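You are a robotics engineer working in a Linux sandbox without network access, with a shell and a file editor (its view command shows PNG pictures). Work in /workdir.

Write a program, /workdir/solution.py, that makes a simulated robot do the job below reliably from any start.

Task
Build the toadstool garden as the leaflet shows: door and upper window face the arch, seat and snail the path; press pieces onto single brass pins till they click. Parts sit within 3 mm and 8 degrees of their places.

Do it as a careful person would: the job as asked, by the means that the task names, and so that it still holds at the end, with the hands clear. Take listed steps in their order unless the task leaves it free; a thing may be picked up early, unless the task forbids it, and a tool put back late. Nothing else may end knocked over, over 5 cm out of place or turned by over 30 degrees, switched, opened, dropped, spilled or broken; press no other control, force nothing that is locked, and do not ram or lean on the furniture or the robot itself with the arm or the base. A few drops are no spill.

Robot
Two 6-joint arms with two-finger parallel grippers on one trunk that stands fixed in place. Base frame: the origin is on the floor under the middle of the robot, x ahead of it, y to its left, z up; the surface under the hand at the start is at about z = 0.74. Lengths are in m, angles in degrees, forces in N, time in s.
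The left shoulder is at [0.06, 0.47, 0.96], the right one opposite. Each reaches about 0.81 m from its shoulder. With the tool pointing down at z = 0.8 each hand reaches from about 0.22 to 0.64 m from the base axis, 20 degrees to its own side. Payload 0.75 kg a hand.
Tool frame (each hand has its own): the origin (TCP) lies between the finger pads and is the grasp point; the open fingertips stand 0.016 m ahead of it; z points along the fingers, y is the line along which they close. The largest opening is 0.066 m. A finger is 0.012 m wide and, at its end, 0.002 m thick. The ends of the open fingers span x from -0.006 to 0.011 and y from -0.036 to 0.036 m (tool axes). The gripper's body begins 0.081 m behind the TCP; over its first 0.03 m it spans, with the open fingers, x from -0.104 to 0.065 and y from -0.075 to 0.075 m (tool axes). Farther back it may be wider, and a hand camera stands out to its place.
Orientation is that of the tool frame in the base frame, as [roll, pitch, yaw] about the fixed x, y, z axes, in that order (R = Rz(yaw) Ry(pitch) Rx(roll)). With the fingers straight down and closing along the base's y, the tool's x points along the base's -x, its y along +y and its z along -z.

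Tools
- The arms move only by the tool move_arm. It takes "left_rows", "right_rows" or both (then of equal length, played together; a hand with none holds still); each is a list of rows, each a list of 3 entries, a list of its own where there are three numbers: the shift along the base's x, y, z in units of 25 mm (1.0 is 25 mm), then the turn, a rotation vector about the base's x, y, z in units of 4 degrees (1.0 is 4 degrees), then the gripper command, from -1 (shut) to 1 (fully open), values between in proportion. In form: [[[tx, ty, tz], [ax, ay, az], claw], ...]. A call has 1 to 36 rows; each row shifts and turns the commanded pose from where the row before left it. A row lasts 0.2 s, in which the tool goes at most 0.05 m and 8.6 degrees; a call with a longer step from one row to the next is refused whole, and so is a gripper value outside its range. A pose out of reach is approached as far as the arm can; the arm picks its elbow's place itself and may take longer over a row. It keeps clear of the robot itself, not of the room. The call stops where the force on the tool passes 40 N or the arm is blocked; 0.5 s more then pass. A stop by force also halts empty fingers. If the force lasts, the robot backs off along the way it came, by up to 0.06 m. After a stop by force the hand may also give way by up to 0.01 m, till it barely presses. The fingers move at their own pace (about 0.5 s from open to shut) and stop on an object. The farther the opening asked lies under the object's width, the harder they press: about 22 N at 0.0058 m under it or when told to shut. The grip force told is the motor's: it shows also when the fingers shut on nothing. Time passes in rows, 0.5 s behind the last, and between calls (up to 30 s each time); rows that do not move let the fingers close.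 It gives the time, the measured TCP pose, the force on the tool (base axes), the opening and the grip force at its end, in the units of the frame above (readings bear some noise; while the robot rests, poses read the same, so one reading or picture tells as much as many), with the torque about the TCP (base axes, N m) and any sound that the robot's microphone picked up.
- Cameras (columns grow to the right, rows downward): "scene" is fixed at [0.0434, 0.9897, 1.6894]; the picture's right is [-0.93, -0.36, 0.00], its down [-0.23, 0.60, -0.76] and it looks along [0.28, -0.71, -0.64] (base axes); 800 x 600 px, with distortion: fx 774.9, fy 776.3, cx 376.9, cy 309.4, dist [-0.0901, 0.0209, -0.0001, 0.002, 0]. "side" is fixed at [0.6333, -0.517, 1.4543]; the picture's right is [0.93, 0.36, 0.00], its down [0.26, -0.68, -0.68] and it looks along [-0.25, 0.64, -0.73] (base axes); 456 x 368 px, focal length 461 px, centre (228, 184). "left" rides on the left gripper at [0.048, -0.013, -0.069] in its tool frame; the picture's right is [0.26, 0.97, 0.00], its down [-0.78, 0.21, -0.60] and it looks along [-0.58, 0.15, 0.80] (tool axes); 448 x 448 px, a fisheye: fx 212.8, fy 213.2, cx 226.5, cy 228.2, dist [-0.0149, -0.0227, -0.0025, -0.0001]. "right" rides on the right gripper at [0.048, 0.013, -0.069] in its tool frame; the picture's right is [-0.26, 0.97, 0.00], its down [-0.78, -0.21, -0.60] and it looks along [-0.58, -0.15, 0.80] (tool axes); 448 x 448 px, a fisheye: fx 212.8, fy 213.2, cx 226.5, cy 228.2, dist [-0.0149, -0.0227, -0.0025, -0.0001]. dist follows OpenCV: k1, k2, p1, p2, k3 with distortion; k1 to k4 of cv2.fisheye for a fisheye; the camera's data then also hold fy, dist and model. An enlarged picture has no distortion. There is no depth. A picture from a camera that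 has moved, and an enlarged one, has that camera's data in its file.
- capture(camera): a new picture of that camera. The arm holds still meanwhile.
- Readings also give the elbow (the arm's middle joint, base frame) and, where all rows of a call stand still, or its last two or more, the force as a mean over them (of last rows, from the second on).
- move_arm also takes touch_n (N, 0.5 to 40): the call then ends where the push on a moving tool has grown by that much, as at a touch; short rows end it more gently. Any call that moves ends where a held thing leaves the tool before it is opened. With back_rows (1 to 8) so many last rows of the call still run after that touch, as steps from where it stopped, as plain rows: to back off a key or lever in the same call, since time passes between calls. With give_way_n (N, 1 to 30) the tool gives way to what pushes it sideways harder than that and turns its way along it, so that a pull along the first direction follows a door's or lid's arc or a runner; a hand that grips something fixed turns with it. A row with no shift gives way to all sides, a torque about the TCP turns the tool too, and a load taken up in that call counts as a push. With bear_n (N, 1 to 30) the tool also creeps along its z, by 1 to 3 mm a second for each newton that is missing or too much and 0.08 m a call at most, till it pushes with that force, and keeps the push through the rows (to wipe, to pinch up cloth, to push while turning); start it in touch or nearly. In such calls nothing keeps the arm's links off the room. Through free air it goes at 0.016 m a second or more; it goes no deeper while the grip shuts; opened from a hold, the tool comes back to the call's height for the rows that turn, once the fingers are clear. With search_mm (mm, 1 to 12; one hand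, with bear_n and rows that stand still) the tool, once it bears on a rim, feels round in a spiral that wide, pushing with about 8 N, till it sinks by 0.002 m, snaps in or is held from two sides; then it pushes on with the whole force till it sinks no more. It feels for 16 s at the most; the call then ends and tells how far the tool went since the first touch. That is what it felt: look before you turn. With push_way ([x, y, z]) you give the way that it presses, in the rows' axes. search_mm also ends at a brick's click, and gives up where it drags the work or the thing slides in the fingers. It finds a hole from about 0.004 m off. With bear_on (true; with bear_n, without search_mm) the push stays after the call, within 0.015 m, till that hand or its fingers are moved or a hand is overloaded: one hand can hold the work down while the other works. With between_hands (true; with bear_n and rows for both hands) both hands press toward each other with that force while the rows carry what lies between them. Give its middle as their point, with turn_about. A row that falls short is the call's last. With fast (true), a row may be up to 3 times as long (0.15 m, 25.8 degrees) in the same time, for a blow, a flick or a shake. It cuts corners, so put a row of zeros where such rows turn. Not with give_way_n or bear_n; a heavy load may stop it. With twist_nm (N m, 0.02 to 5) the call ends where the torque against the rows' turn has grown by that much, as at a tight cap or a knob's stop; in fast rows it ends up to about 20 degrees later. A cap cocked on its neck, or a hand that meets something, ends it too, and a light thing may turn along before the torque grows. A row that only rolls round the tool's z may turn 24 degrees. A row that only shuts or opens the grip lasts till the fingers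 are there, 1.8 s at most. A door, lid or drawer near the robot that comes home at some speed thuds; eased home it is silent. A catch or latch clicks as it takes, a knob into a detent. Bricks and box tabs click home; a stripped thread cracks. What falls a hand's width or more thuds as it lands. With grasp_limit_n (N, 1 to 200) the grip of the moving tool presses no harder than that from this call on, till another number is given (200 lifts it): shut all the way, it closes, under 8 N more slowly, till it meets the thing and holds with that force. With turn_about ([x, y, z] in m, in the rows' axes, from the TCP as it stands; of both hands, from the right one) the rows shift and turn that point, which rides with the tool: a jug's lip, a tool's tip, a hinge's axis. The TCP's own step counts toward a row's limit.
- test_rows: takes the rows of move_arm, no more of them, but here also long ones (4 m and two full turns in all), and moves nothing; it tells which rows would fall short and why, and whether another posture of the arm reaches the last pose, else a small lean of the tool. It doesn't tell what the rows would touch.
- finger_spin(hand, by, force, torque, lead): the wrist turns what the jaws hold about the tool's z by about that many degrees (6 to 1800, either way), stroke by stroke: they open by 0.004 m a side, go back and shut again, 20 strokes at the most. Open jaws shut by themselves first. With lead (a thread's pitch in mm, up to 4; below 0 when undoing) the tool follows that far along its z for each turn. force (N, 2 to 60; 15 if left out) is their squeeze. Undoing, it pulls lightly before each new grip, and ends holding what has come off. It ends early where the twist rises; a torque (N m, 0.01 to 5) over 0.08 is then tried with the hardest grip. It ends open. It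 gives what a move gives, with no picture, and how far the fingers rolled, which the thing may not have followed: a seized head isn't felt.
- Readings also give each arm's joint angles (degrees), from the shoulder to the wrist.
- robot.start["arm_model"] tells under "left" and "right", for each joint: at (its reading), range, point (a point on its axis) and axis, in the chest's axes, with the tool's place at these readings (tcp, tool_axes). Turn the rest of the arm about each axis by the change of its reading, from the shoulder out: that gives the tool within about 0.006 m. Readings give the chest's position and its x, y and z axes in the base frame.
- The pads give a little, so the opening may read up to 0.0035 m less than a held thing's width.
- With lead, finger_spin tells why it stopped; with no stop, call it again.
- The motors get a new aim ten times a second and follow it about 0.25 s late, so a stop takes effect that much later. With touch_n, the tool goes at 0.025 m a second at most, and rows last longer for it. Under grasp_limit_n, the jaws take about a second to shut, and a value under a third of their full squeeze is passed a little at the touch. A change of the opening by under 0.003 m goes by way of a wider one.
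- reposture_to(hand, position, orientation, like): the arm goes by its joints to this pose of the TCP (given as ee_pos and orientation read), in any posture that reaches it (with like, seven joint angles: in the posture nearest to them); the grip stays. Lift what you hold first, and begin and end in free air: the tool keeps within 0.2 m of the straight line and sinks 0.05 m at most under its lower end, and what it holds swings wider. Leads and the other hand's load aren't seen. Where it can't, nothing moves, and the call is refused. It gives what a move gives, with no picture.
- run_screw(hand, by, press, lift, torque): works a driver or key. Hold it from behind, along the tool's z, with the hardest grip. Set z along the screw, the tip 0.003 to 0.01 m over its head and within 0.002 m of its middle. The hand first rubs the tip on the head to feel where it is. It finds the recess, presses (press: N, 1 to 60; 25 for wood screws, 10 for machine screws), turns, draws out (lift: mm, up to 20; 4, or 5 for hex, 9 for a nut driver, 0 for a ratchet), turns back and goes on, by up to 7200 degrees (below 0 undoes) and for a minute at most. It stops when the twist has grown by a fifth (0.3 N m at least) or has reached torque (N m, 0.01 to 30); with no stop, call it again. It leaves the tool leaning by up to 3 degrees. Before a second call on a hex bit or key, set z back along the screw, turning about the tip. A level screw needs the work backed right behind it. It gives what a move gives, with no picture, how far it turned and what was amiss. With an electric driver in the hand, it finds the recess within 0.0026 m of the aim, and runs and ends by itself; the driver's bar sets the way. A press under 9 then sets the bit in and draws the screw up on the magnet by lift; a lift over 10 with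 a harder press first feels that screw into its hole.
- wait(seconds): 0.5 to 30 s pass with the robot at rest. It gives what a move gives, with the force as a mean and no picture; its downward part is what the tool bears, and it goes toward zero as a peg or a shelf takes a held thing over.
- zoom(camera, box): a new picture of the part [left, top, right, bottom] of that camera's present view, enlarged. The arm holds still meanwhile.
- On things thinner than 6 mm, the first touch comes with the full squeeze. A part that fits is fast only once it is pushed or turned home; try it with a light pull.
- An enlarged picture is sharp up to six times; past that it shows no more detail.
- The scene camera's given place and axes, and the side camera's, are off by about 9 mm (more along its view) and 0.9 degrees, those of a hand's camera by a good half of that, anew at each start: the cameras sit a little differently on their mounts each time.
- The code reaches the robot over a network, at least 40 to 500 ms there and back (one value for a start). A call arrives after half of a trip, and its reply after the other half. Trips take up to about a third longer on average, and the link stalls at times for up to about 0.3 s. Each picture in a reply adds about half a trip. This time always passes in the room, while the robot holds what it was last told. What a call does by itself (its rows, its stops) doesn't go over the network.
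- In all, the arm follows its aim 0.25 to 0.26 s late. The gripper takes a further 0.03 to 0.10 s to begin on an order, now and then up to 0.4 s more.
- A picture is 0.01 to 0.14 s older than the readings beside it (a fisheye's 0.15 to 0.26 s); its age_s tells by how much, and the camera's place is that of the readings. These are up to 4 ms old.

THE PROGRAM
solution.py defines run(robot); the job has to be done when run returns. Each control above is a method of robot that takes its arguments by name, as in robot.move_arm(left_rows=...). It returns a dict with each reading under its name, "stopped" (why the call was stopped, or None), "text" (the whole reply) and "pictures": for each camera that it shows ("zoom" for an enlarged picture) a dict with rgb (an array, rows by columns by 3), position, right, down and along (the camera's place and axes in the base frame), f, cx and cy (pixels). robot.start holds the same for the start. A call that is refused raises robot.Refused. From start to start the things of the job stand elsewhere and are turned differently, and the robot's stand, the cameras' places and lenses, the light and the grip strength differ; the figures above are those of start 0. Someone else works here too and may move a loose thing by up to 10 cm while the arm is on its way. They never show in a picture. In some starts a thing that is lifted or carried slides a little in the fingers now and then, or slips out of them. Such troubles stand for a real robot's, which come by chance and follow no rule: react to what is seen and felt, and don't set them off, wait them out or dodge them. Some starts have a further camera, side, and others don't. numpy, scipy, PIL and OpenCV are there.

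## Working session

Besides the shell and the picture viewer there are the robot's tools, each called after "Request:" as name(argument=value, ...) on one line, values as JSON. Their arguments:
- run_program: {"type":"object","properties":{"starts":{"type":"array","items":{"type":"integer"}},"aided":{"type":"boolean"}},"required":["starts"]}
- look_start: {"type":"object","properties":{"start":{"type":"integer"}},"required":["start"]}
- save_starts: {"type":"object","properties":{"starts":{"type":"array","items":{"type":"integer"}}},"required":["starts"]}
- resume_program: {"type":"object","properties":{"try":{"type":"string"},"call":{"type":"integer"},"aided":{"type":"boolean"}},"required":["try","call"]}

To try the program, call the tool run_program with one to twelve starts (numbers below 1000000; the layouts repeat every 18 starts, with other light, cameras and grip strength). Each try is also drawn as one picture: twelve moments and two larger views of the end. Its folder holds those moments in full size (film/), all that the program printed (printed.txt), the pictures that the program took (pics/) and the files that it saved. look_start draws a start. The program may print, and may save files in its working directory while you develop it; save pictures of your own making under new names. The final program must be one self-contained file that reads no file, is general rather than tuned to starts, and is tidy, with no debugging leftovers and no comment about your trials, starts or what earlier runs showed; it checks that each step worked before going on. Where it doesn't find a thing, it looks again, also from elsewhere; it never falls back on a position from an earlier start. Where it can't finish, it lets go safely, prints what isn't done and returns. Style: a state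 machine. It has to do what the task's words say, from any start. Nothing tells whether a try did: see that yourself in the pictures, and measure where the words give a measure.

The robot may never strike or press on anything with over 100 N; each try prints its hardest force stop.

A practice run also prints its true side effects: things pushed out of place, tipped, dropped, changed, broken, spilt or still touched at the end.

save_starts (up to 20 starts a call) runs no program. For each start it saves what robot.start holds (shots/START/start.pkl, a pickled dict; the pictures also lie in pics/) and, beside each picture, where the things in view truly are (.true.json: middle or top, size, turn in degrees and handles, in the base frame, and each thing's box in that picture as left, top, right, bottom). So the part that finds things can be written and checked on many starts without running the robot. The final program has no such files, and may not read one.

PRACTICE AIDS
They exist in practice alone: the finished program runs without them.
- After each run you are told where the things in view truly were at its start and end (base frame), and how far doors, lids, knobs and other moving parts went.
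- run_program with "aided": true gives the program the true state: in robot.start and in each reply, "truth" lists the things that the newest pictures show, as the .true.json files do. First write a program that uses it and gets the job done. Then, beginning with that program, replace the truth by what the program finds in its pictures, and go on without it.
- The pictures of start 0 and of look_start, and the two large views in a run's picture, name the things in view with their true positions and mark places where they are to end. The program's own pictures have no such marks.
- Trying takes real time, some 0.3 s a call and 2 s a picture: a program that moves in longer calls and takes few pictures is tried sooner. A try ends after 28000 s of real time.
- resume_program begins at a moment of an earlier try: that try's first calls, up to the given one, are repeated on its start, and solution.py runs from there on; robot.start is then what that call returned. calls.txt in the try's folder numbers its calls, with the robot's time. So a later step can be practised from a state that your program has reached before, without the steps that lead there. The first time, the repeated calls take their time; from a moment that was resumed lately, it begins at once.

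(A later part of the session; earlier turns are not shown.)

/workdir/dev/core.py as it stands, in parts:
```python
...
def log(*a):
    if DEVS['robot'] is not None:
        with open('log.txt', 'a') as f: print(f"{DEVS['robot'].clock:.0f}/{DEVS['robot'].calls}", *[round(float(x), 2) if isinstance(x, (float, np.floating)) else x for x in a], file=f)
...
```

```bash
cd /workdir && cat src/d_kit.py
```

```text
# ---------------------------------------------------------------- the kit

# The base's frame lies in the middle of the lawn, with y from the arch to the ring.
LAWN_SIZE = np.array([240, 170]) * MM
LAWN_HEIGHT = 18 * MM
RING = (0, 32)
PINS = [(-88, 58), (85, 60), (-72, 10), (-70, -36), (55, 8), (73, -34), (-28, -35),
        (33, -23), (33, -43), (93.5, 17), (106.5, 17)]
PINS += [(side * x, y) for side in (-1, 1)
         for x, y in ((106, -18), (106, -54), (37, -71), (73, -71), (14, -71))]
LAWN = [Solid("grass", slab(240, 170, 18, -0.8, 0))]
BASE = LAWN + [brass_pin(x, y) for x, y in PINS]
BASE += [Solid("stone", lathe([(1, 0), (1, 0.05)]) * (6.24, 5.16, 1) + (k % 2 * 2 - 1, -5.1 - 14.28 * k, 0))
         for k in range(6)]
PLINTH = [Solid("brown", slab(240, 170, 18, -18, 0))]
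BASE_SKIN = skin(BASE + [Solid("grey", lathe([(23, 0), (23, 7)], *RING))], 1.5 * MM)

# Each colour in shade and in full light, as seen by a camera that shows the grass as GRASS.
GRASS = np.array([90.0, 120.0, 66.0])
COLOURS = {
    "grass": [(40, 56, 32), (115, 148, 84)],
    "mat": [(60, 47, 54), (205, 164, 186)],
    "wood": [(63, 53, 40), (213, 182, 142)],
    "brass": [(70, 58, 15), (132, 103, 45), (203, 169, 100)],
    "stone": [(110, 105, 100), (190, 185, 175)],
    "black": [(16, 15, 16), (70, 70, 74)],
    "white": [(90, 86, 80), (250, 244, 234)],
    "grey": [(55, 53, 51), (150, 147, 145)],
    "beige": [(62, 53, 43), (132, 117, 98), (228, 208, 176)],
    "brown": [(36, 24, 18), (110, 76, 58)],
    "blue": [(22, 35, 58), (80, 114, 172)],
    "water": [(30, 49, 61), (62, 92, 111)],
    "fir": [(13, 21, 13), (24, 39, 25), (52, 78, 52), (74, 108, 74)],
    "red": [(80, 31, 28), (162, 68, 61), (200, 98, 90)],
    "orange": [(90, 53, 25), (180, 109, 51), (225, 146, 88)],
    "yellow": [(120, 95, 30), (195, 161, 58), (232, 197, 97)],
    "amber": [(125, 104, 50), (185, 158, 95), (225, 200, 140)],
    "pane": [(75, 53, 24), (180, 140, 78)],
    "purple": [(55, 40, 76), (110, 85, 149), (140, 115, 182)],
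}


@dataclass
class Grip:
    """Where the pads meet a piece, in millimetres and degrees in the piece's frame."""
    spot: tuple
    width: float                # at the pads
    headings: tuple = tuple(range(0, 360, 15))
    skew: float = 0             # how far off these headings the hand may come
    rest: float = 0             # how much of that is left once the pads have turned the piece by shutting
    cost: float = 0.0


ALONG, ACROSS, FROM_THE_FRONT = (0, 180), (90, 270), tuple(range(30, 151, 15))


class Kind:
    """A sort of piece, in a frame that lies in the middle of its foot.

    key is a colour that it shows from above and the height of that patch; flank is the same for when it has fallen.
    period is the turn after which it looks the same, and falls are the turns about x at which it can lie.
    """

    def __init__(self, name, key, shape, grips, period=0, depth=9, clicks=False, falls=(), flank=None):
        self.name, self.grips, self.clicks = name, grips, clicks
        self.colour, self.core = key[0], np.array([0, 0, key[1] * MM])
        self.flank, self.waist = (flank or key)[0], np.array([0, 0, (flank or key)[1] * MM])
        self.shape = [Solid(colour, points) for colour, points in shape]
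        self.period, self.depth = period * DEG, depth * MM
        self.skin = skin(self.shape, 1.5 * MM)
        self.height = self.skin[:, 2].max()
        self.radius = norm(self.skin[:, :2], axis=1).max()
        self.postures = [np.eye(4)] + [self.resting(pose(turn=rot((angle * DEG, 0, 0))) @ pose(-self.waist), 0)
                                       for angle in falls]

    def resting(self, place, level):
        """The pose lowered or raised till the piece just touches this level."""
        return raised(place, level - apply(place, self.skin)[:, 2].min())

    def posture_near(self, place):
        return max(self.postures, key=lambda posture: posture[2, :3] @ place[2, :3])

    def period_at(self, place):
        """The turn about the vertical after which the piece looks as in this pose; 0 if it always does."""
        return 2 * math.pi if has_fallen(place) else self.period


def has_fallen(place):
    return lean_of(place) > 50 * DEG


def window(angle, back, front, height):
    return "brown", rod((0, -back, height), (0, -front, height), 6.75, 16) @ rot((0, 0, angle * DEG)).T


def toadstool(colour):
    return Kind(colour + " toadstool", (colour, 26),
                [("beige", lathe([(9.25, 0), (9.25, 4), (6.9, 20)])),
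                 (colour, lathe([(13.6, 20.8), (13.85, 23), (13.45, 27), (11.75, 31), (8.15, 34), (1, 36.1)]))],
                [Grip((0, 0, 24), 27), Grip((0, 0, 28), 27, cost=8)], clicks=True, falls=[77])


BOW = [(14 * math.cos(a), 0, 37 + 13.85 * math.sin(a)) for a in np.linspace(0, math.pi, 9)]
FENCE = Kind("fence", ("white", 16),
             [("white", lathe([(5.8, 0), (5.8, 26.9), (3.5, 30)], x)) for x in (-18, 18)]
             + [("white", np.r_[box((x - 2.6, x + 2.6), (-2.5, 2.5), (3, 24.8)), box((x,), (-2.5, 2.5), (27.9,))])
                for x in (-8, 0, 8)]
             + [("white", box((-13, 13), (-1.5, 1.5), (z - 1.4, z + 1.4))) for z in (9.4, 20.4)],
             [Grip((-18, 0, 17), 11.6, (0,), 60, 16), Grip((18, 0, 17), 11.6, (180,), 60, 16),
              Grip((18, 0, 17), 11.6, (0,)), Grip((-18, 0, 17), 11.6, (180,)),
              Grip((0, 0, 17), 47.6, ACROSS, cost=3)], period=180, falls=[90])
ARCH = Kind("arch", ("brown", 50),
            [("brown", lathe([(5.75, 0), (5.75, 35.8), (4.6, 37)], x)) for x in (-14, 14)]
            + [("brown", rod(start, end, 3.85)) for start, end in zip(BOW, BOW[1:])],
            [Grip((-14, 0, 22), 11.4, (0,), 60, 60), Grip((14, 0, 22), 11.4, (180,), 60, 60),
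             Grip((14, 0, 24), 11.4, (0,)), Grip((-14, 0, 24), 11.4, (180,)),
             Grip((0, 0, 28), 39.4, ACROSS, cost=3)], period=180, falls=[90], flank=("brown", 28))
SEAT = Kind("seat", ("blue", 15),
            [("blue", lathe([(5.7, 0), (5.7, 14)], x)) for x in (-10, 10)]
            + [("blue", box((-17.8, 17.8), (-7.9, 7.9), (13.4, 16.7))),
               ("blue", box((-17.8, 17.8), (5.1, 7.9), (15, 29.6)))],
            [Grip((0, 0, 15.5), 15.8, ALONG, 48), Grip((0, 3, 16), 36, ACROSS, 12),
             Grip((0, 0, 19.5), 15.8, ALONG, 48, cost=8), Grip((0, 3, 20), 36, ACROSS, 12, cost=8)],
            period=360, falls=[-90, 81])
SNAIL = Kind("snail", ("orange", 22),
             [("beige", lathe([(5.8, 0), (5.8, 11.2), (4, 12.7)], x)) for x in (-6.5, 6.5)]
             + [("orange", rod((3, -3.1, 21.9), (3, 3.1, 21.9), 10.45, 24)),
                ("brown", rod((2.4, -6.4, 21.5), (2.4, 6.4, 21.5), 6.1, 16)),
                ("beige", rod((-7, 0, 10.7), (-14.2, 0, 16), 3.9)),
                ("beige", rod((-14.2, 0, 16), (-17.4, 0, 22.1), 3.9))],
             [Grip((3, 0, 22), 11.8, ALONG, 60), Grip((3, 0, 26), 11.8, ALONG, 60, cost=8),
              Grip((-4, 0, 22), 34.7, ACROSS, cost=8)], period=360, falls=[-88, 88])
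LAMP = Kind("lamp", ("black", 56),
            [("black", lathe([(9.45, 0), (9.45, 3), (5.9, 5)])), ("black", lathe([(5.9, 5), (5.9, 13.7), (3, 17.2)])),
             ("black", lathe([(3, 17.2), (3, 41.9)], sides=12)), ("brass", lathe([(6.2, 41.9), (6.45, 53.9)])),
             ("black", lathe([(8.45, 53.9), (8.45, 55.5), (1, 61.4)]))],
            [Grip((0, 0, 14.5), 11.8), Grip((0, 0, 54.5), 16.9, cost=15)], clicks=True, falls=[91])
WELL = Kind("well", ("water", 20),
            [("grey", lathe([(14.5, 0), (15.1, 3), (15.25, 19), (14.2, 21.1)])),
             ("water", lathe([(10.5, 20), (10.5, 20.5)]))],
            [Grip((0, 0, 14), 29), Grip((0, 0, 20), 29, cost=8)], clicks=True, falls=[90], flank=("grey", 10))
TREE = Kind("tree", ("fir", 25),
            [("brown", lathe([(11, 0), (11, 2), (6, 11)])),
             ("fir", lathe([(12, 11.7), (16.4, 15.7), (16.4, 20.7), (11, 32)], sides=20)),
             ("fir", lathe([(14, 30.6), (14, 35.8), (9, 48)], sides=20)),
             ("fir", lathe([(9.3, 45), (9.3, 49.1), (0.6, 66.1)], sides=20))],
            [Grip((0, 0, 17), 31), Grip((0, 0, 34.5), 27, cost=10)], clicks=True, falls=[99])
TEA_LIGHT = Kind("tea light", ("white", 10),
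                 [("white", lathe([(18.55, 0), (18.55, 15.6), (18.3, 16)], sides=32)),
                  ("amber", lathe([(2.6, 16), (4.35, 22.4), (0.8, 33.5)], sides=12))],
                 [Grip((0, 0, 16), 36.8), Grip((0, 0, 19), 36.8, cost=8)], depth=7, falls=[90])
LOWER = Kind("lower storey", ("beige", 30),
             [("beige", lathe([(27.9, 0), (28.85, 10), (28.55, 25), (27.4, 45.6)], sides=36)),
              ("brown", np.r_[box((-8.9, 8.9), (-27.3, -27.9), (1, 25.9)),
                              box((-3.4, 3.4), (-27.8, -28.5), (1, 28.8))]),
              window(75, 27.8, 28.7, 25.4), window(-75, 27.8, 28.7, 25.4)],
             [Grip((0, 0, 39), 56)], period=360, depth=7, falls=[92])
UPPER = Kind("upper storey", ("beige", 36),
             [("beige", lathe([(22, 0), (22, 6.8)], sides=36)),
              ("brown", lathe([(28.4, 6.8), (28.4, 10.85)], sides=36)),
              ("beige", lathe([(25.5, 10.85), (23.5, 43.9)], sides=36)),
              ("beige", lathe([(5.9, 43.9), (5.9, 52.8), (4, 54)])), window(0, 23.9, 25.3, 23.55)],
             [Grip((0, 0, 37), 48, FROM_THE_FRONT), Grip((0, 0, 37), 48, cost=3), Grip((0, 0, 54.5), 11.8, cost=10)],
             period=360, depth=6, falls=[98.5])
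ROOF = Kind("roof", ("red", 12),
            [("red", lathe([(45.2, 0), (47, 4), (45, 10), (40.4, 17), (33.6, 24), (23.4, 30), (15, 33), (9, 35)],
                           sides=40)),
             ("beige", lathe([(10.8, 34), (10.05, 53.2)])),
             ("brass", lathe([(2.4, 53.2), (2.4, 60.8), (1.2, 62)], sides=12))],
            [Grip((0, 0, 45), 20)], depth=10)
CAP = Kind("small cap", ("red", 9),
           [("red", lathe([(17.5, 0), (17.8, 4), (17.6, 8), (14.4, 13), (9.8, 18), (5.5, 22)], sides=32)),
            ("red", lathe([(4.5, 22), (1, 28)], sides=12))],
           [Grip((0, 0, 8.5), 34)], clicks=True)
ORANGE, PURPLE, YELLOW = (toadstool(colour) for colour in ("orange", "purple", "yellow"))

STOREYS = (LOWER, UPPER)
OBLONG = (FENCE, ARCH, SNAIL, SEAT)
REVERSIBLE = (SNAIL, SEAT)      # these fit their pins the wrong way round too
KINDS = [ROOF, UPPER, LOWER, TEA_LIGHT, TREE, CAP, WELL, SEAT, PURPLE, YELLOW, ORANGE, SNAIL, LAMP, ARCH, FENCE]


@dataclass(eq=False)
class Slot:
    """Where a piece belongs: the leaflet's step, and x, y, z and yaw on the base."""
    step: int
    kind: Kind
    spot: tuple

    @property
    def place(self):
        return upright(*np.multiply(self.spot, (MM, MM, MM, DEG)))


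LEAFLET = [
    Slot(2, FENCE, (-106, -36, 0, 90)), Slot(2, FENCE, (106, -36, 0, 90)),
    Slot(2, FENCE, (-55, -71, 0, 0)), Slot(2, FENCE, (55, -71, 0, 0)), Slot(2, ARCH, (0, -71, 0, 0)),
    Slot(3, SNAIL, (100, 17, 0, 0)), Slot(3, SEAT, (33, -33, 0, -90)), Slot(3, LAMP, (-28, -35, 0, 0)),
    Slot(4, WELL, (73, -34, 0, 0)), Slot(4, ORANGE, (55, 8, 0, 0)),
    Slot(4, PURPLE, (-70, -36, 0, 0)), Slot(4, YELLOW, (-72, 10, 0, 0)),
    Slot(5, TEA_LIGHT, (*RING, 0, 0)), Slot(5, TREE, (-88, 58, 0, 0)), Slot(5, TREE, (85, 60, 0, 0)),
]
HOUSE = [Slot(6, LOWER, (*RING, 0, 0)), Slot(7, UPPER, (*RING, 40, 0)),
         Slot(8, ROOF, (*RING, 84, 0)), Slot(9, CAP, (*RING, 137, 0))]
LEAFLET += HOUSE
UNDER = dict(zip(HOUSE[1:], HOUSE))
```

```bash
cd /workdir && cat src/e_vision.py && cat src/h_find.py
```

```text
# ---------------------------------------------------------------- pictures

PEDESTAL = 12   # with this added, a change of exposure scales a pixel's values alike


def balanced(rgb, gain):
    return ((rgb.astype(np.float32) + PEDESTAL) * gain - PEDESTAL).astype(np.float32)


def colour_space(rgb):
    red, green, blue = np.moveaxis(np.log(np.asarray(rgb, np.float32) + PEDESTAL), -1, 0)
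    return np.stack([(red - green) / 0.06, (blue - green) / 0.07, (red + green + blue) / 0.5], -1)


def likeness_tables():
    """For each colour, how much every RGB value looks like it, from 0 to 1."""
    levels = np.arange(64) * 4 + 2
    values = colour_space(np.stack(np.meshgrid(levels, levels, levels, indexing="ij"), -1).reshape(-1, 3))
    tables = {}
    for name, shades in COLOURS.items():
        shades = colour_space(shades)
        nearest = np.inf
        for dark, light in zip(shades, shades[1:]):
            span = light - dark
            along = np.clip((values - dark) @ span / (span @ span), 0, 1)
            nearest = np.minimum(nearest, ((values - dark - along[:, None] * span) ** 2).sum(1))
        leeway = 4 + 0.06 * np.sum(shades[-1, :2] ** 2)
        tables[name] = (1 / (1 + (nearest / leeway) ** 2)).astype(np.float32)
    return tables


LIKENESS = likeness_tables()


def colour_index(rgb):
    level = np.clip(rgb, 0, 255).astype(np.int32) // 4
    return level[..., 0] * 4096 + level[..., 1] * 64 + level[..., 2]


def greenish(rgb):
    red, green, blue = np.moveaxis(rgb + PEDESTAL, -1, 0)
    return (green > 1.14 * red) & (green < 1.62 * red) & (green > 1.36 * blue)


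class Picture:
    """A picture without distortion, its camera's pose and what stands in the way."""

    def __init__(self, data, place, gain=1.0, hand=()):
        self.rgb = cv2.GaussianBlur(balanced(data["rgb"], gain), (0, 0), 0.6)
        self.size = np.array(self.rgb.shape[1::-1])
        self.focal, self.centre = data["f"], np.array([data["cx"], data["cy"]])
        self.place = place
        self.hand = list(hand)

    def balance(self):
        """Gives the grass in view its proper colour, whatever the camera's cast; returns the gain that does so."""
        red, green, blue = np.moveaxis(self.rgb + PEDESTAL, -1, 0)
        grass = (green ** 2 > 1.55 * red * blue) & (green > 0.95 * red) & (green > 1.2 * blue)
        if grass.mean() < 0.02:
            return np.ones(3)
        gain = (GRASS + PEDESTAL) / (np.median(self.rgb[grass], 0) + PEDESTAL)
        self.rgb = balanced(self.rgb, gain)
        return gain

    def project(self, points):
        seen = apply(inv(self.place), points)
        return seen[..., :2] / np.maximum(seen[..., 2:], MM) * self.focal + self.centre

    def rays(self, pixels):
        flat = (np.asarray(pixels, float) - self.centre) / self.focal
        return np.concatenate([flat, np.ones_like(flat[..., :1])], -1) @ self.place[:3, :3].T

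    def onto_level(self, pixels, height):
        rays, eye = self.rays(pixels), self.place[:3, 3]
        return eye + rays * (height - eye[2]) / np.minimum(rays[..., 2:], -0.05)

    def holds(self, pixels, margin=3):
        return ((pixels > margin) & (pixels < self.size - 1 - margin)).all(-1)

    def colours_at(self, pixels):
        pixels = pixels.astype(np.float32)
        return cv2.remap(self.rgb, pixels[..., 0], pixels[..., 1], cv2.INTER_LINEAR,
                         borderMode=cv2.BORDER_REPLICATE)

    def index(self):
        return colour_index(self.rgb)

    def likeness(self, colour):
        return LIKENESS[colour][self.index]

    def homography(self, plane, cell):
        """The map to pixels from square cells on a frame's x-y plane."""
        lens = np.array([[self.focal, 0, self.centre[0]], [0, self.focal, self.centre[1]], [0, 0, 1]])
        return lens @ (inv(self.place) @ plane)[:3, [0, 1, 3]] * (cell, cell, 1)

    def open_view(self):
        return ~self.cover(self.hand, self.place, 4)

    def shows(self, point, margin=3):
        pixel = self.project(point)
        return bool(self.holds(pixel, margin) and self.open_view[int(pixel[1]), int(pixel[0])])

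    def cover(self, solids, place, margin):
        """Mask of the pixels that the solids cover."""
        mask = np.zeros(self.size[::-1], np.uint8)
        for solid in solids:
            pixels = np.clip(self.project(apply(place, solid.points)), -9999, 9999)
            cv2.fillConvexPoly(mask, cv2.convexHull(pixels.round().astype(np.int32)), 1)
        return cv2.dilate(mask, np.ones((2 * margin + 1,) * 2)) > 0

    def slopes(self, points, pivot):
        """Change of the points' pixels with a shift and a turn about the pivot."""
        axes = self.place[:3, :3]
        seen = (points - self.place[:3, 3]) @ axes
        shift = (axes.T[:2] - seen[:, :2, None] / seen[:, 2:, None] * axes[:, 2]) * self.focal / seen[:, 2:, None]
        return np.concatenate([shift, np.cross((points - pivot)[:, None], shift)], -1)


@dataclass
class Outline:
    points: np.ndarray      # in the shape's frame
    pixels: np.ndarray
    normals: np.ndarray
    colours: np.ndarray


def trace(picture, shape, place, others=(), spacing=3.0):
    """The visible borders of a shape's colours; others are (shape, place) pairs that may hide them."""
    samples, frames = [], []
    for solid in shape:
        pixels = picture.project(apply(place, solid.points))
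        frames.append((solid, place, pixels))
        corner = cv2.convexHull(pixels.astype(np.float32), returnPoints=False).ravel()
        after = np.roll(corner, -1)
        sides = pixels[after] - pixels[corner]
        lengths = norm(sides, axis=1) + 1e-9
        ends = np.cumsum(lengths)
        at = np.arange(0.5, ends[-1], max(spacing, ends[-1] / 400))
        k = np.searchsorted(ends, at)
        share = ((ends[k] - at) / lengths[k])[:, None]
        samples.append((solid.points[corner[k]] * share + solid.points[after[k]] * (1 - share),
                        sides[k][:, ::-1] * (1, -1) / lengths[k, None], np.full(len(k), solid.colour)))
    for solids, where in [*others, (picture.hand, picture.place)]:
        frames += [(solid, where, picture.project(apply(where, solid.points))) for solid in solids]
    points, normals, colours = (np.concatenate(column) for column in zip(*samples))
    world = apply(place, points)
    pixels = picture.project(world)
    depth = apply(inv(picture.place), world)[:, 2]
    keep = picture.holds(pixels) & (depth > 0.02)
    beside = pixels + 1.5 * normals
    rays = picture.rays(beside)
    nearest, same = np.full(len(points), np.inf), np.zeros(len(points), bool)
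    for solid, where, spread in frames:
        near = np.flatnonzero(keep & ((beside > spread.min(0)) & (beside < spread.max(0))).all(1))
        if len(near):
            entry = solid.entry(apply(inv(where), picture.place[:3, 3]), rays[near] @ where[:3, :3])
            first = near[entry < nearest[near]]
            same[first] = colours[first] == solid.colour
            nearest[near] = np.minimum(nearest[near], entry)
    keep &= ~same & (nearest > depth - 1.2 * MM)
    return Outline(points[keep], pixels[keep], normals[keep], colours[keep])


def find_edges(picture, outline, span):
    """Offsets along the normals to the likeliest edge of the right colour, and its worth from 0 to 1."""
    steps = np.arange(-span - 2.5, span + 2.6, 0.5)
    strip = picture.colours_at(outline.pixels[:, None] + outline.normals[:, None] * steps[:, None])
    index = colour_index(strip)
    like = np.zeros(index.shape, np.float32)
    for colour in np.unique(outline.colours):
        rows = outline.colours == colour
        like[rows] = LIKENESS[colour][index[rows]]
    change = norm(strip[:, 6:-4] - strip[:, 4:-6], axis=2)
    before, after = norm(strip[:, 5:-5] - strip[:, 3:-7], axis=2), norm(strip[:, 7:-3] - strip[:, 5:-5], axis=2)
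    inside, outside = np.maximum(like[:, :-10], like[:, 2:-8]), like[:, 10:]
    contrast = ((strip[:, 9:-1] - strip[:, 1:-9]) ** 2).sum(2)
    worth = ((change >= before) & (change >= after)) * contrast / (contrast + 250) * inside * (1 - 0.8 * outside)
    worth *= change / (change.max(1, keepdims=True) * 0.3 + change * 0.7 + 1e-6)
    best = np.argmax(worth * np.exp(-(steps[5:-5] / span) ** 2), 1)
    pick = np.arange(len(best)), best
    bend = before[pick] + after[pick] - 2 * change[pick] - 1e-6
    return steps[5:-5][best] + 0.5 * np.clip((before[pick] - after[pick]) / (2 * bend), -1, 1), worth[pick]


UPRIGHT = np.array([50 * MM, 50 * MM, 1.0 * MM, 0.01 * DEG, 0.01 * DEG, 60 * DEG])
PROPPED = np.array([50 * MM, 50 * MM, 1.5 * MM, 2 * DEG, 2 * DEG, 60 * DEG])
FREE = np.array([50 * MM] * 3 + [30 * DEG] * 3)


@dataclass
class Fit:
    place: np.ndarray
    support: float = 0.0    # share of the outline that lies on fitting edges
    length: int = 0         # number of outline points in view


def fit_shape(pictures, shape, place, freedom, spans=(6, 4, 2, 2), others=()):
    """Moves the shape till its outline lies on the pictures' edges.

    freedom holds the standard deviations about the given pose, or a whole covariance matrix.
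    """
    stiffness = np.linalg.inv(freedom) if freedom.ndim == 2 else np.diag(freedom ** -2.0)
    fit = Fit(place)
    for span in spans:
        found = []
        for picture in pictures:
            outline = trace(picture, shape, fit.place, others)
            if len(outline.points):
                slopes = picture.slopes(apply(fit.place, outline.points), fit.place[:3, 3])
                found.append((np.einsum("ni,nij->nj", outline.normals, slopes), *find_edges(picture, outline, span)))
        if not found:
            return Fit(fit.place)
        slopes, offsets, worth = (np.concatenate(column) for column in zip(*found))
        step = np.zeros(6)
        for width in (span / 2, span / 3, span / 4, span / 4):
            weights = worth / (width ** 2 + (offsets - slopes @ step) ** 2) / 3
            certainty = slopes.T @ (slopes * weights[:, None])
            step = np.linalg.solve(certainty + stiffness,
                                   slopes.T @ (weights * offsets) + stiffness @ gap(fit.place, place))
        support = np.mean((np.abs(offsets - slopes @ step) < 1.2) * np.minimum(worth / 0.25, 1))
        fit = Fit(nudged(fit.place, step), support, len(worth))
    return fit


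# ---------------------------------------------------------------- finding pieces

CELL = 2 * MM
CORNER = np.array([0.1, -0.66])     # the maps of the table begin here
CELLS = (420, 660)
WORKSPACE = ((0.18, -0.48), (0.82, 0.5))


def on_level(picture, image, height):
    """An image of the picture's size, laid onto the table's map at some height."""
    return cv2.warpPerspective(image, picture.homography(pose((*CORNER, height)), CELL), CELLS,
                               flags=cv2.WARP_INVERSE_MAP | cv2.INTER_LINEAR)


def colour_spots(pictures, colour, radius, height, count):
    """The places where all pictures show a patch of this colour and radius at this height."""
    total = views = 0
    for picture in pictures:
        in_view = picture.open_view.astype(np.float32)
        total = total + on_level(picture, picture.likeness(colour) * in_view, height)
        views = views + on_level(picture, in_view, height)
    share, size = total / (views + 0.2), min(radius, 0.03) / CELL
    score = cv2.GaussianBlur(share, (0, 0), 0.3 * size) - cv2.GaussianBlur(share, (0, 0), 1.2 * size)
    rows, columns = np.nonzero((score == cv2.dilate(score, np.ones((15, 15)))) & (score > 0.04))
    spots = CORNER + np.c_[columns, rows][np.argsort(-score[rows, columns])] * CELL
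    return spots[((spots > WORKSPACE[0]) & (spots < WORKSPACE[1])).all(1)][:count]


def best_views(pictures, point, count=4):
    """The pictures that show a point, those first that have it near their middle."""
    showing = [picture for picture in pictures if picture.shows(point, 15)]
    return sorted(showing, key=lambda picture: norm(picture.project(point) - picture.size / 2))[:count]


def sweep(pictures, shape, places, radius):
    """Of these poses and all their level shifts within the radius, the one that best frames the shape's colours."""
    shifts = box(*[np.linspace(-radius, radius, 13)] * 2, (0,))
    colours = {solid.colour for solid in shape}
    maps = [{colour: cv2.blur(picture.likeness(colour), (3, 3)) for colour in colours} for picture in pictures]
    best, most = places[0], -1
    for place in places:
        scores, count = np.zeros(len(shifts)), 10
        for picture, likeness in zip(pictures, maps):
            outline = trace(picture, shape, place, spacing=6)
            moves = picture.project(place[:3, 3] + shifts) - picture.project(place[:3, 3])
            step = outline.normals * radius / 7 * picture.focal / norm(place[:3, 3] - picture.place[:3, 3])
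            count += len(step)
            for colour in np.unique(outline.colours):
                rows = outline.colours == colour
                inside, outside = (cv2.remap(likeness[colour], (pixels[rows] + moves[:, None]).astype(np.float32),
                                             None, cv2.INTER_NEAREST)
                                   for pixels in (outline.pixels - step, outline.pixels + step))
                scores += (inside * (1 - outside)).sum(1)
        if scores.max() / count > most:
            best, most = pose(shifts[scores.argmax()]) @ place, scores.max() / count
    return best


def turns_of(kind, place, stride):
    """The pose turned about the vertical into all ways that look different."""
    pivot = apply(place, kind.waist)
    return [upright(*pivot, yaw) @ pose(-pivot) @ place for yaw in np.arange(0, kind.period_at(place) or DEG, stride)]


def unmoved(kind, place):
    """How far a loose piece may be from where it was seen before."""
    return np.array([5 * MM, 5 * MM, 0.5 * MM, 0.01 * DEG, 0.01 * DEG, (6 if kind.period_at(place) else 0.01) * DEG])


def examine(views, kind, place, others=()):
    """Fits a loose piece whose place is known roughly and whose turn is not."""
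    fallen = has_fallen(place)
    if kind.radius > 16 * MM:
        place = sweep(views, kind.shape, turns_of(kind, place, 30 * DEG)[:12 if fallen else 6], kind.radius)
    places = [sweep(views, kind.shape, turns_of(kind, place, 15 * DEG), 9 * MM)]
    if kind in REVERSIBLE or fallen:
        places.append(sweep(views, kind.shape, turns_of(kind, places[0], 15 * DEG)[11:14], 12 * MM))
    return max((fit_shape(views, kind.shape, place, PROPPED if fallen else UPRIGHT, (6, 4, 2), others)
                for place in places), key=lambda fit: fit.support)


def reconsider(picture, kind, fit, others):
    """The fit, or a clearly better one with the piece turned another way."""
    if fit.support > 0.8 or not (kind in OBLONG or has_fallen(fit.place)):
        return fit
    afresh = examine([picture], kind, fit.place, others)
    return afresh if afresh.support > fit.support + 0.1 else fit


def swung(held, angle):
    """A pose in the tool's frame, turned about the line through the pads."""
    return pose(PAD, rot((0, angle, 0))) @ pose(-PAD) @ held


def play_in_fingers(tool, place, spread):
    """Covariance of a held piece's pose, from deviations in the tool's axes about the pads."""
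    axes, lever = tool[:3, :3], place[:3, 3] - apply(tool, PAD)
    effect = np.block([[axes, np.cross(axes.T, lever).T], [np.zeros((3, 3)), axes]]) * spread
    return effect @ effect.T


def fit_held(picture, kind, tool, place, spread, others):
    freedom = play_in_fingers(tool, place, np.multiply(spread, np.repeat([MM, DEG], 3)))
    return fit_shape([picture], kind.shape, place, freedom, (12, 6, 3, 2, 2), others)


def find_slipped(picture, kind, tool, held, others):
    """Fits a piece that may lie turned, reversed or rolled between the pads, or has slid down and swung about them."""
    pads, ranges = pose(apply(tool, PAD)), (range(-40, 41, 8), range(172, 189, 8))
    groups = [[pads @ upright(0, 0, 0, yaw * DEG) @ inv(pads) @ tool @ held for yaw in yaws]
              for yaws in ranges[:(kind in OBLONG) + (kind in REVERSIBLE)]]
    if not kind.period:
        ahead = np.cross(tool[:3, 1], (0, 0, 1))
        groups.append([pads @ pose(turn=rot(ahead * roll * DEG)) @ inv(pads) @ tool @ swung(held, angle * DEG)
                       for roll in range(-30, 31, 5) for angle in range(-16, 17, 8)])
    for slide in np.arange(-4, 26, 4) * MM:
        lower = inv(tool) @ raised(tool @ held, -slide)
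        groups.append([tool @ swung(lower, angle * DEG) for angle in range(-96, 97, 8)])
    fits = [fit_held(picture, kind, tool, sweep([picture], kind.shape, places, 3 * MM), (4, 0.5, 4, 3, 8, 4), others)
            for places in groups]
    return max(fits, key=lambda fit: fit.support * min(fit.length, 120))


def match_marks(pictures, kind, place):
    """All turns of a storey, this one first, and how much of its door and windows is found and missed at each."""
    marks = [solid for solid in kind.shape if norm(solid.points.mean(0)[:2]) > 0.02]
    spots = skin(marks, 1.5 * MM)
    places = turns_of(kind, place, 3 * DEG)
    found, missed = np.zeros((2, len(places)))
    for picture in pictures:
        marked = np.maximum(picture.likeness("brown"), picture.likeness("pane"))
        points = np.array([apply(turned, spots) for turned in places])
        outward, sight = (points - place[:3, 3]) * (1, 1, 0), picture.place[:3, 3] - points
        facing = (outward * sight).sum(2) / norm(outward, axis=2) / norm(sight, axis=2)
        pixels = picture.project(points)
        columns, rows = np.moveaxis(np.clip(pixels, 0, picture.size - 1).astype(int), -1, 0)
        weights = np.maximum(facing - 0.15, 0) * picture.holds(pixels) * picture.open_view[rows, columns]
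        found += (weights * marked[rows, columns]).sum(1)
        missed += (weights * (1 - marked[rows, columns])).sum(1)
    return places, found, missed


def turn_by_marks(pictures, kind, place):
    """A storey turned so that its door and windows match the pictures, and whether any was seen."""
    places, found, missed = match_marks(pictures, kind, place)
    best = np.argmax(found - 0.6 * missed)
    log('   marks', kind.name, found[best].round(1), missed[best].round(1), round(yaw_of(places[best]) / DEG))  # DEV
    views = best_views(pictures, apply(place, kind.core), 8)
    fit = fit_shape(views, kind.shape, places[best], unmoved(kind, place), (6, 4, 2, 2))
    return fit.place, bool(found[best] > max(8, missed[best]))


@dataclass(eq=False)
class Piece:
    kind: Kind
    place: np.ndarray
    turn_seen: bool = True
    within_reach: bool = False      # known to be so even when the garden has grown
    detours: int = 0

    @property
    def core(self):
        return apply(self.place, self.kind.core)

    @property
    def fallen(self):
        return has_fallen(self.place)

    def covers(self, point):
        """Whether a point lies in the piece or close above or beside it."""
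        return norm(apply(self.place, self.kind.skin[::8])[:, :2] - point[:2], axis=1).min() < 5 * MM


def find_pieces(pictures, kind, levels, count, known):
    """Up to count pieces of a kind that stand or lie on one of the levels and are not among the known ones."""
    sure, doubtful = [], []

    def is_new(point):
        return len(sure) < count and not any(piece.covers(point) for piece in known + sure)

    for posture, level in itertools.product(kind.postures, levels):
        if len(sure) >= count:
            break
        colour, middle = (kind.flank, kind.waist) if has_fallen(posture) else (kind.colour, kind.core)
        height = level + apply(posture, middle)[2]
        for spot in filter(is_new, colour_spots(pictures, colour, kind.radius, height, 32)):
            views = best_views(pictures, np.r_[spot, height], 6 if kind in REVERSIBLE else 4)
            fit = examine(views, kind, upright(*spot, level) @ posture)
            piece = Piece(kind, fit.place, kind not in STOREYS)
            if fit.length > 40 and fit.support > 0.5 and is_new(piece.core):
                log('   found', kind.name, fit.support, fit.length, piece.core / MM, lean_of(fit.place) / DEG) if piece.fallen or fit.support < 0.68 else 0  # DEV
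                if fit.support > 0.68 + 0.1 * piece.fallen:
                    sure.append(piece)
                else:
                    doubtful.append((fit.support - 0.05 * piece.fallen, piece))
    for _, piece in sorted(doubtful, key=lambda rated: -rated[0]):
        if is_new(piece.core):
            sure.append(piece)
    return sure
```

```bash
cd /workdir && cat /tmp/st.py; cat dev/measure.py; cat dev/build.py; cat dev/x_drop.py; cat dev/hooks.py
```

```text
import glob,re,numpy as np
ok=[];bad=[];chk=[]
for f in sorted(glob.glob('/workdir/runs/0[23]*/log.txt')):
    if int(f.split('/')[-2][:3])<22: continue
    cur=[];L=open(f).read().split('\n');clicked=False
    for i,l in enumerate(L):
        m=re.search(r' (press|feel) (\d+) \[(.*)\] (\w+)',l)
        if m: cur.append((m[1],int(m[2]),np.array(m[3].split(),float),m[4]=='True'))
        if ' over ' in l: cur=[]
        m=re.search(r'SEATED (.*) \d \[(.*)\] (\w+)',l)
        if m:
            clicked=m[3]=='True'
            P=[c for c in cur if c[0]=='press']
            if m[1] in('lamp','well','tree','small cap') or 'toad' in m[1]:
                (ok if clicked else bad).append((f.split('/')[-2],m[1],[(c[1],round(float(np.hypot(*c[2][:2])),1),float(c[2][2])) for c in P]))
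        m=re.search(r'CHECK (.*?) ([\d.]+) \[',l)
        if m: chk.append((float(m[2]),m[1],clicked,f.split('/')[-2],'TROUBLE' in L[i+1]))
print(len(ok),len(bad))
d=[max([p[1] for p in o[2][:-1]],default=0) for o in ok]; print('lateral before the click',np.percentile(d,[50,90,97,99,100]))
print('force at click',np.unique([o[2][-1][0] for o in ok if o[2]],return_counts=True))
for o in sorted(ok,key=lambda o:-max([p[1] for p in o[2][:-1]],default=0))[:6]: print('ok ',o)
for o in sorted(ok,key=lambda o:-max([p[2] for p in o[2] if p[0]>=7],default=0))[:6]: print('okh',o)
for b in bad[:16]: print('bad',b)
print([c for c in sorted(chk)[:12]]); print([c for c in chk if c[4]])
# end truth of runs 034/035: base, 4 fences, arch, seat, snail, tea, lower, upper, roof, well, yellow, purple, orange (mm, deg)
import numpy as np, math
D={
114:"482 62 -90|446 -44 0|410 7 90|411 117 -90|446 168 -180|411 63 -90|449 30 179|498 -35 -89|513 62 70|513 63 -91|513 62 -89|513 62 167|448 -11 0|492 134 0|446 132 0|490 7 0",
121:"479 -103 -90|442 -209 -1|408 -158 -90|443 3 -1|408 -48 90|408 -103 -90|446 -136 179|496 -200 -91|510 -103 0|511 -104 -89|511 -105 -85|511 -105 0|445 -176 0|489 -31 0|443 -33 0|487 -158 0",
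122:"482 -88 -90|410 -143 89|446 19 180|446 -193 180|411 -32 90|410 -88 90|449 -121 -179|498 -185 -89|514 -88 0|515 -88 -91|514 -88 -91|514 -88 0|448 -161 0|492 -16 0|446 -18 0|490 -143 0",
123:"479 22 -91|408 77 90|444 129 -1|441 -84 -1|407 -33 -91|407 22 -91|445 -11 179|494 -75 -91|511 21 0|511 22 -91|510 22 -90|510 22 0|444 -51 0|489 94 0|443 92 0|486 -33 0",
124:"491 17 -90|420 -38 -90|455 -89 0|419 72 90|455 123 0|419 17 -90|458 -16 -180|508 -79 -90|523 17 0|522 18 -90|521 18 -89|521 18 0|457 -56 0|501 89 0|455 87 0|499 -38 0",
125:"482 112 -90|446 7 -180|445 218 0|410 167 -91|410 57 90|410 112 -90|449 79 179|499 16 -90|514 113 0|513 113 -90|513 113 -89|513 113 0|448 39 0|491 184 0|445 182 0|490 57 0",
126:"483 111 -89|412 165 -89|446 217 -179|413 55 -90|448 4 0|412 110 -90|450 78 180|501 15 -90|515 111 0|516 111 -90|516 111 -89|515 112 0|450 37 0|493 183 0|447 180 0|492 56 0",
127:"482 62 -90|411 8 90|446 -43 0|445 168 -180|411 117 -90|411 63 -90|449 30 180|499 -34 -90|514 62 0|513 63 -89|513 63 -91|513 63 0|448 -11 0|492 134 0|446 132 0|490 7 0",
128:"486 69 -87|412 121 92|445 174 3|418 11 92|456 -38 -177|415 66 93|455 35 -177|508 -26 -88|517 71 0|518 71 -87|518 71 -87|518 71 0|456 -5 0|492 142 0|447 137 0|497 15 0",
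129:"458 12 -86|390 -48 93|384 62 94|415 115 4|429 -96 4|387 7 -86|427 -24 -176|481 -84 -87|490 14 0|491 14 -83|490 14 -86|490 14 0|429 -63 0|463 84 0|417 79 0|469 -43 0",
130:"476 70 89|548 124 89|510 -37 179|546 14 -91|512 175 -1|546 69 -91|509 103 -2|459 166 89|444 70 0|443 71 89|443 71 89|443 71 0|510 142 0|465 -2 0|511 -1 0|468 125 0",
131:"486 -78 -178|539 -5 -179|591 -38 91|429 -8 2|379 -45 -89|484 -6 -178|452 -46 92|390 -98 -178|487 -109 0|487 -110 -178|487 -109 -178|487 -109 0|412 -46 0|559 -85 0|555 -39 0|432 -87 0",
132:"481 62 -90|445 -44 0|410 6 90|445 168 0|410 117 90|410 62 -89|448 29 180|498 -35 -89|514 62 0|512 62 -89|511 63 -91|511 63 0|447 -11 0|491 134 0|445 132 0|489 7 0",
133:"481 12 -90|446 118 0|410 -43 90|410 66 90|445 -95 0|410 11 -91|448 -22 180|498 -85 -90|513 11 0|512 12 -89|512 12 -90|513 11 0|447 -61 0|491 84 0|445 82 0|489 -43 0",
134:"470 -99 -89|398 -46 -90|436 -207 -179|432 6 1|400 -156 -90|399 -100 -89|437 -133 -179|489 -196 -88|501 -99 0|501 -99 -88|501 -99 -86|501 -99 0|437 -173 0|478 -27 0|432 -30 0|479 -154 0",
135:"487 30 -91|453 136 0|415 -25 89|450 -76 -1|416 86 89|416 30 -91|453 -3 179|503 -67 -91|518 29 0|518 30 -90|518 30 -89|518 30 0|452 -43 0|498 101 0|452 100 0|494 -26 0",
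136:"482 -88 -90|411 -33 -91|445 -194 0|411 -143 -91|445 18 179|410 -88 -91|449 -121 -180|499 -184 -90|514 -88 0|514 -87 -90|513 -87 -87|513 -87 0|448 -161 0|492 -16 0|446 -18 0|490 -143 0",
137:"482 112 -90|446 218 -180|411 57 -89|445 6 0|411 167 -89|411 112 -91|449 79 179|499 16 -90|514 112 0|513 112 -89|513 112 -89|513 112 0|448 39 0|492 184 0|446 182 0|490 57 0",
}
F=[(-106,-36,90),(106,-36,90),(-55,-71,0),(55,-71,0)]
P=[('arch',0,-71,0,180),('seat',33,-33,-90,360),('snail',96.5,17,0,360),('tea',0,32,0,0),('lower',0,32,0,360),('upper',0,32,0,360),('roof',0,32,0,0),('well',73,-34,0,0),('yellow',-72,10,0,0),('purple',-70,-36,0,0),('orange',55,8,0,0)]
w=lambda a,p:(a+p/2)%p-p/2
for s,t in D.items():
    r=np.array([[float(v) for v in c.split()] for c in t.split('|')]); b=r[0]; a=math.radians(b[2])
    R=np.array([[math.cos(a),math.sin(a)],[-math.sin(a),math.cos(a)]]); L=(r[1:,:2]-b[:2])@R.T; Y=r[1:,2]-b[2]; e=[]; used=set()
    for i in range(4):
        k=min(range(4),key=lambda k:np.hypot(*(L[i]-F[k][:2]))); used.add(k); e.append(('fence',np.hypot(*(L[i]-F[k][:2])),abs(w(Y[i]-F[k][2],180))))
    for i,(n,x,y,yaw,p) in enumerate(P,4): e.append((n,np.hypot(*(L[i]-(x,y))),abs(w(Y[i]-yaw,p)) if p else 0))
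    m=max(e,key=lambda v:v[1]); n=max(e,key=lambda v:v[2]); print(s,len(used),'worst %.1f mm (%s), %.0f deg (%s)'%(m[1],m[0],n[2],n[0]))
import glob,sys,os
os.chdir('/workdir')
core=''.join(open(f).read() for f in sorted(glob.glob('src/*.py')))
dev=open('dev/hooks.py').read()
open('dev/core.py','w').write(core+dev)
if sys.argv[1:]==['final']:
    open('solution.py','w').write(''.join(l for l in core.splitlines(True) if not l.rstrip().endswith('# DEV')).rstrip('\n')+'\n')
elif len(sys.argv)>1:
    open('solution.py','w').write(core+dev+''.join('\n\n'+open(f).read() for f in sys.argv[1:] if f!='dev'))
stray_pieces({123: [('well', (55, -55, 0))], 138: [('fence', (97, -40, 100)), ('orange toadstool', (-55, -56, 0))]})

# ---------------------------------------------------------------- development hooks
import pickle, time, traceback, resource
np.set_printoptions(precision=1, suppress=True, linewidth=200)
DEVS = dict(robot=None, shots=0, job=None)
def log(*a):
    if DEVS['robot'] is not None:
        with open('log.txt', 'a') as f: print(f"{DEVS['robot'].clock:.0f}/{DEVS['robot'].calls}", *[round(float(x), 2) if isinstance(x, (float, np.floating)) else x for x in a], file=f)
def keep_shot(arm, reply):
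    if DEVS['robot'] is None: return
    d = dict(reply['pictures']['zoom']); d['rgb'] = cv2.imencode('.jpg', d['rgb'], [1, 97, cv2.IMWRITE_JPEG_SAMPLING_FACTOR, cv2.IMWRITE_JPEG_SAMPLING_FACTOR_444])[1]
    DEVS['shots'] += 1; log('   shot', DEVS['shots'] - 1)
    with open('shots.pkl', 'ab') as f: pickle.dump(dict(side=arm.side, data=d, q=arm.read_joints, opening=arm.opening, tool=arm.tool, mount=arm.mount, gain=arm.gain), f)
def keep(tag, *a):
    if DEVS['robot'] is None: return
    with open('keep.pkl', 'ab') as f: pickle.dump((tag, DEVS['shots'] - 1, a), f)
def heard(reply):
    lines = [l for l in reply['text'].split('\n') if l and not l.startswith(('left_', 'right_', 'clock', 'chest', 'left joints', 'right joints', 'stops so far'))]
    if lines or reply['stopped']: log('   !', reply['stopped'], lines)
class Rec:
    def __init__(s, robot): s._r = robot; s.start = robot.start; s.Refused = robot.Refused; s.clock = 0; s.calls = 0
    def __getattr__(s, name):
        def call(**kw):
            r = getattr(s._r, name)(**kw); s.clock = r.get('clock', s.clock); s.calls += 1
            with open('calls.pkl', 'ab') as f: pickle.dump((name, kw, {k: v for k, v in r.items() if k != 'pictures'}), f)
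            return r
        return call
def six(step): return np.asarray(step) / ([MM] * 3 + [DEG] * 3)
plain_run = globals().get('run')
def run(robot):
    DEVS['robot'] = robot = Rec(robot); pickle.dump({k: v for k, v in robot.start.items() if k != 'pictures'} | {'pictures': {k: {a: b for a, b in v.items() if a != 'rgb'} for k, v in robot.start['pictures'].items()}}, open('start.pkl', 'wb'))
    try: plain_run(robot)
    except Exception: log(traceback.format_exc()); print(traceback.format_exc()[-400:])
    print('cpu', round(time.process_time()), 'shots', DEVS['shots'], 'MB', resource.getrusage(0).ru_maxrss // 1000)

def topple_pieces(plan):
    """fault injection: drops the first piece of each listed kind, leaning, just after it was lifted"""
    import os
    start = int(os.getcwd().split('_start')[1]); todo = list(plan.get(start, ())); carry = Job.carry; rng = np.random.default_rng(start)
    globals()['MOST_TROUBLES'] = 20
    def dropping(self):
        name, arm = self.move.piece.kind.name, self.arm
        if name in todo and not self.replans:
            place = arm.tool @ self.held
            for _ in range(60):
                axis = place[:3, 0] * rng.choice((-1, 1)) if self.move.piece.kind.period in (math.pi, 2 * math.pi) and self.move.piece.kind not in STOREYS else rot((0, 0, rng.uniform(0, 7)))[0]
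                angle = (42 if self.move.piece.kind.radius < 25 * MM and self.move.piece.kind not in (WELL, TEA_LIGHT, UPPER) else 72) * DEG
                pad = pose(apply(arm.tool, PAD)); tool = raised(pad @ pose(turn=rot(axis * angle)) @ inv(pad) @ arm.tool, 0.01)
                for lift in (0, .01, .02, .03):
                    t = raised(tool, lift)
                    if arm.reaches(t) and self.room().crowding(apply(t, hand_points(arm.opening + 0.02))) < 8:
                        todo.remove(name); log('INJECT drop', name, lift); self.go(t)
                        arm.set_fingers(min(arm.opening + 0.02, FULL_OPENING)); arm.slide(arm.within_reach(raised(arm.tool, 0.05))); arm.set_fingers(0)
                        return carry(self)
        return carry(self)
    Job.carry = dropping

def misturn(plan):
    """fault injection: the survey gives a storey a wrong turn, once"""
    import os
    start = int(os.getcwd().split('_start')[1]); todo = dict(plan.get(start, {})); begin = Job.choose
    def choose(self):
        for piece in self.loose:
            if piece.kind.name in todo and len(self.built) >= 15 and piece.turn_seen:
                log('INJECT turn', piece.kind.name); piece.place = piece.place @ upright(0, 0, 0, todo.pop(piece.kind.name) * DEG)
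        return begin(self)
    Job.choose = choose

def forget_piece(plan):
    """fault injection: one piece is ticked off without having been placed"""
    import os
    start = int(os.getcwd().split('_start')[1]); todo = list(plan.get(start, ())); choose = Job.choose
    def lying(self):
        for index in todo[:]:
            slot = LEAFLET[index]
            if len(self.built) == index:
                todo.remove(index); slot = slot if slot not in self.built else next(s for s in LEAFLET if s.kind is slot.kind and s not in self.built)
                self.loose.remove(next(p for p in self.loose if p.kind is slot.kind)); self.built[slot] = slot.place; log('INJECT forget', slot.kind.name)
        return choose(self)
    Job.choose = lying

def overreach(starts):
    """fault injection: steers outward above the garden till the arm is at its end"""
    import os
    todo = [int(os.getcwd().split('_start')[1]) in starts]; insert = Job.insert
    def stretching(self):
        if todo[0] and len(self.built) == 1:
            todo[0] = False; arm = self.arm; log('INJECT reach'); arm.slide(arm.within_reach(raised(arm.tool, 0.03)))
            out = rot((0, 0, arm.bearing(arm.tool[:3, 3]))) @ (0.012, 0, 0)
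            for _ in range(25): arm.steer(pose(out) @ arm.tool, PAD)
        return insert(self)
    Job.insert = stretching

def stray_pieces(plan):
    """fault injection: pieces are first stood on the lawn, in the way of a slot"""
    import os
    start = int(os.getcwd().split('_start')[1]); todo = list(plan.get(start, ())); choose = Job.choose
    def chooser(self):
        while todo:
            name, spot = todo.pop(0); goal = self.base @ upright(spot[0] * MM, spot[1] * MM, 0, spot[2] * DEG)
            moves = [(p := self.planner(piece)).carry(p.picks, alike(piece.kind, goal)) for piece in self.loose if piece.kind.name == name and piece.place[2, 3] < self.base[2, 3] - 0.005]
            if self.begin(cheapest(moves)): log('INJECT stray', name); self.stale = True; return self.approach
        return choose(self)
    Job.choose = chooser
```

```bash
cd /workdir && grep -h "cannot be made out" runs/0[23]*/printed.txt runs/0[23]*/log.txt 2>/dev/null | sed 's/^[0-9/]* //' | sort | uniq -c; python - <<'E'
import glob,re,numpy as np,collections
D=collections.defaultdict(list)
for f in sorted(glob.glob('/workdir/runs/0[23]*/log.txt')):
    if int(f.split('/')[-2][:3])<22: continue
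    k=None
    for l in open(f):
        m=re.search(r'(?:ITEM|REPLAN) (.*?) (\(|aside)',l)
        if m: k=m[1]
        m=re.search(r' held ([\d.]+) (\d+)',l)
        if m: D[k].append((float(m[1]),int(m[2])))
for k,v in D.items():
    v=np.array(v); print(k,len(v),'support',np.percentile(v[:,0],[0,2,10,50]).round(2),'len',np.percentile(v[:,1],[0,2,10,50]))
E
```

```text
fence 766 support [0.35 0.61 0.7  0.85] len [ 43.  51.  74. 112.]
arch 184 support [0.53 0.57 0.65 0.74] len [ 70.   113.66 139.6  196.5 ]
snail 187 support [0.62 0.66 0.69 0.76] len [ 63.    94.72 111.   127.  ]
seat 196 support [0.43 0.71 0.76 0.92] len [ 89.  100.7 112.  134. ]
lamp 132 support [0.51 0.56 0.61 0.74] len [116.   125.62 151.1  218.  ]
well 122 support [0.55 0.58 0.6  0.72] len [116. 125. 130. 145.]
orange toadstool 117 support [0.59 0.64 0.69 0.79] len [104.   107.64 115.   130.  ]
purple toadstool 135 support [0.35 0.48 0.63 0.77] len [ 50.    80.08 110.4  129.  ]
yellow toadstool 129 support [0.49 0.6  0.64 0.72] len [115.   118.24 123.   132.  ]
tea light 169 support [0.5  0.62 0.7  0.9 ] len [137. 152. 158. 174.]
tree 228 support [0.3  0.35 0.44 0.54] len [189.   208.62 221.7  258.5 ]
lower storey 166 support [0.73 0.76 0.79 0.84] len [219. 236. 272. 297.]
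upper storey 180 support [0.79 0.82 0.88 0.91] len [148.   235.16 283.9  342.  ]
roof 162 support [0.54 0.63 0.68 0.8 ] len [241.   281.22 317.1  359.  ]
small cap 129 support [0.56 0.57 0.59 0.67] len [ 61.    69.24  88.   118.  ]
```

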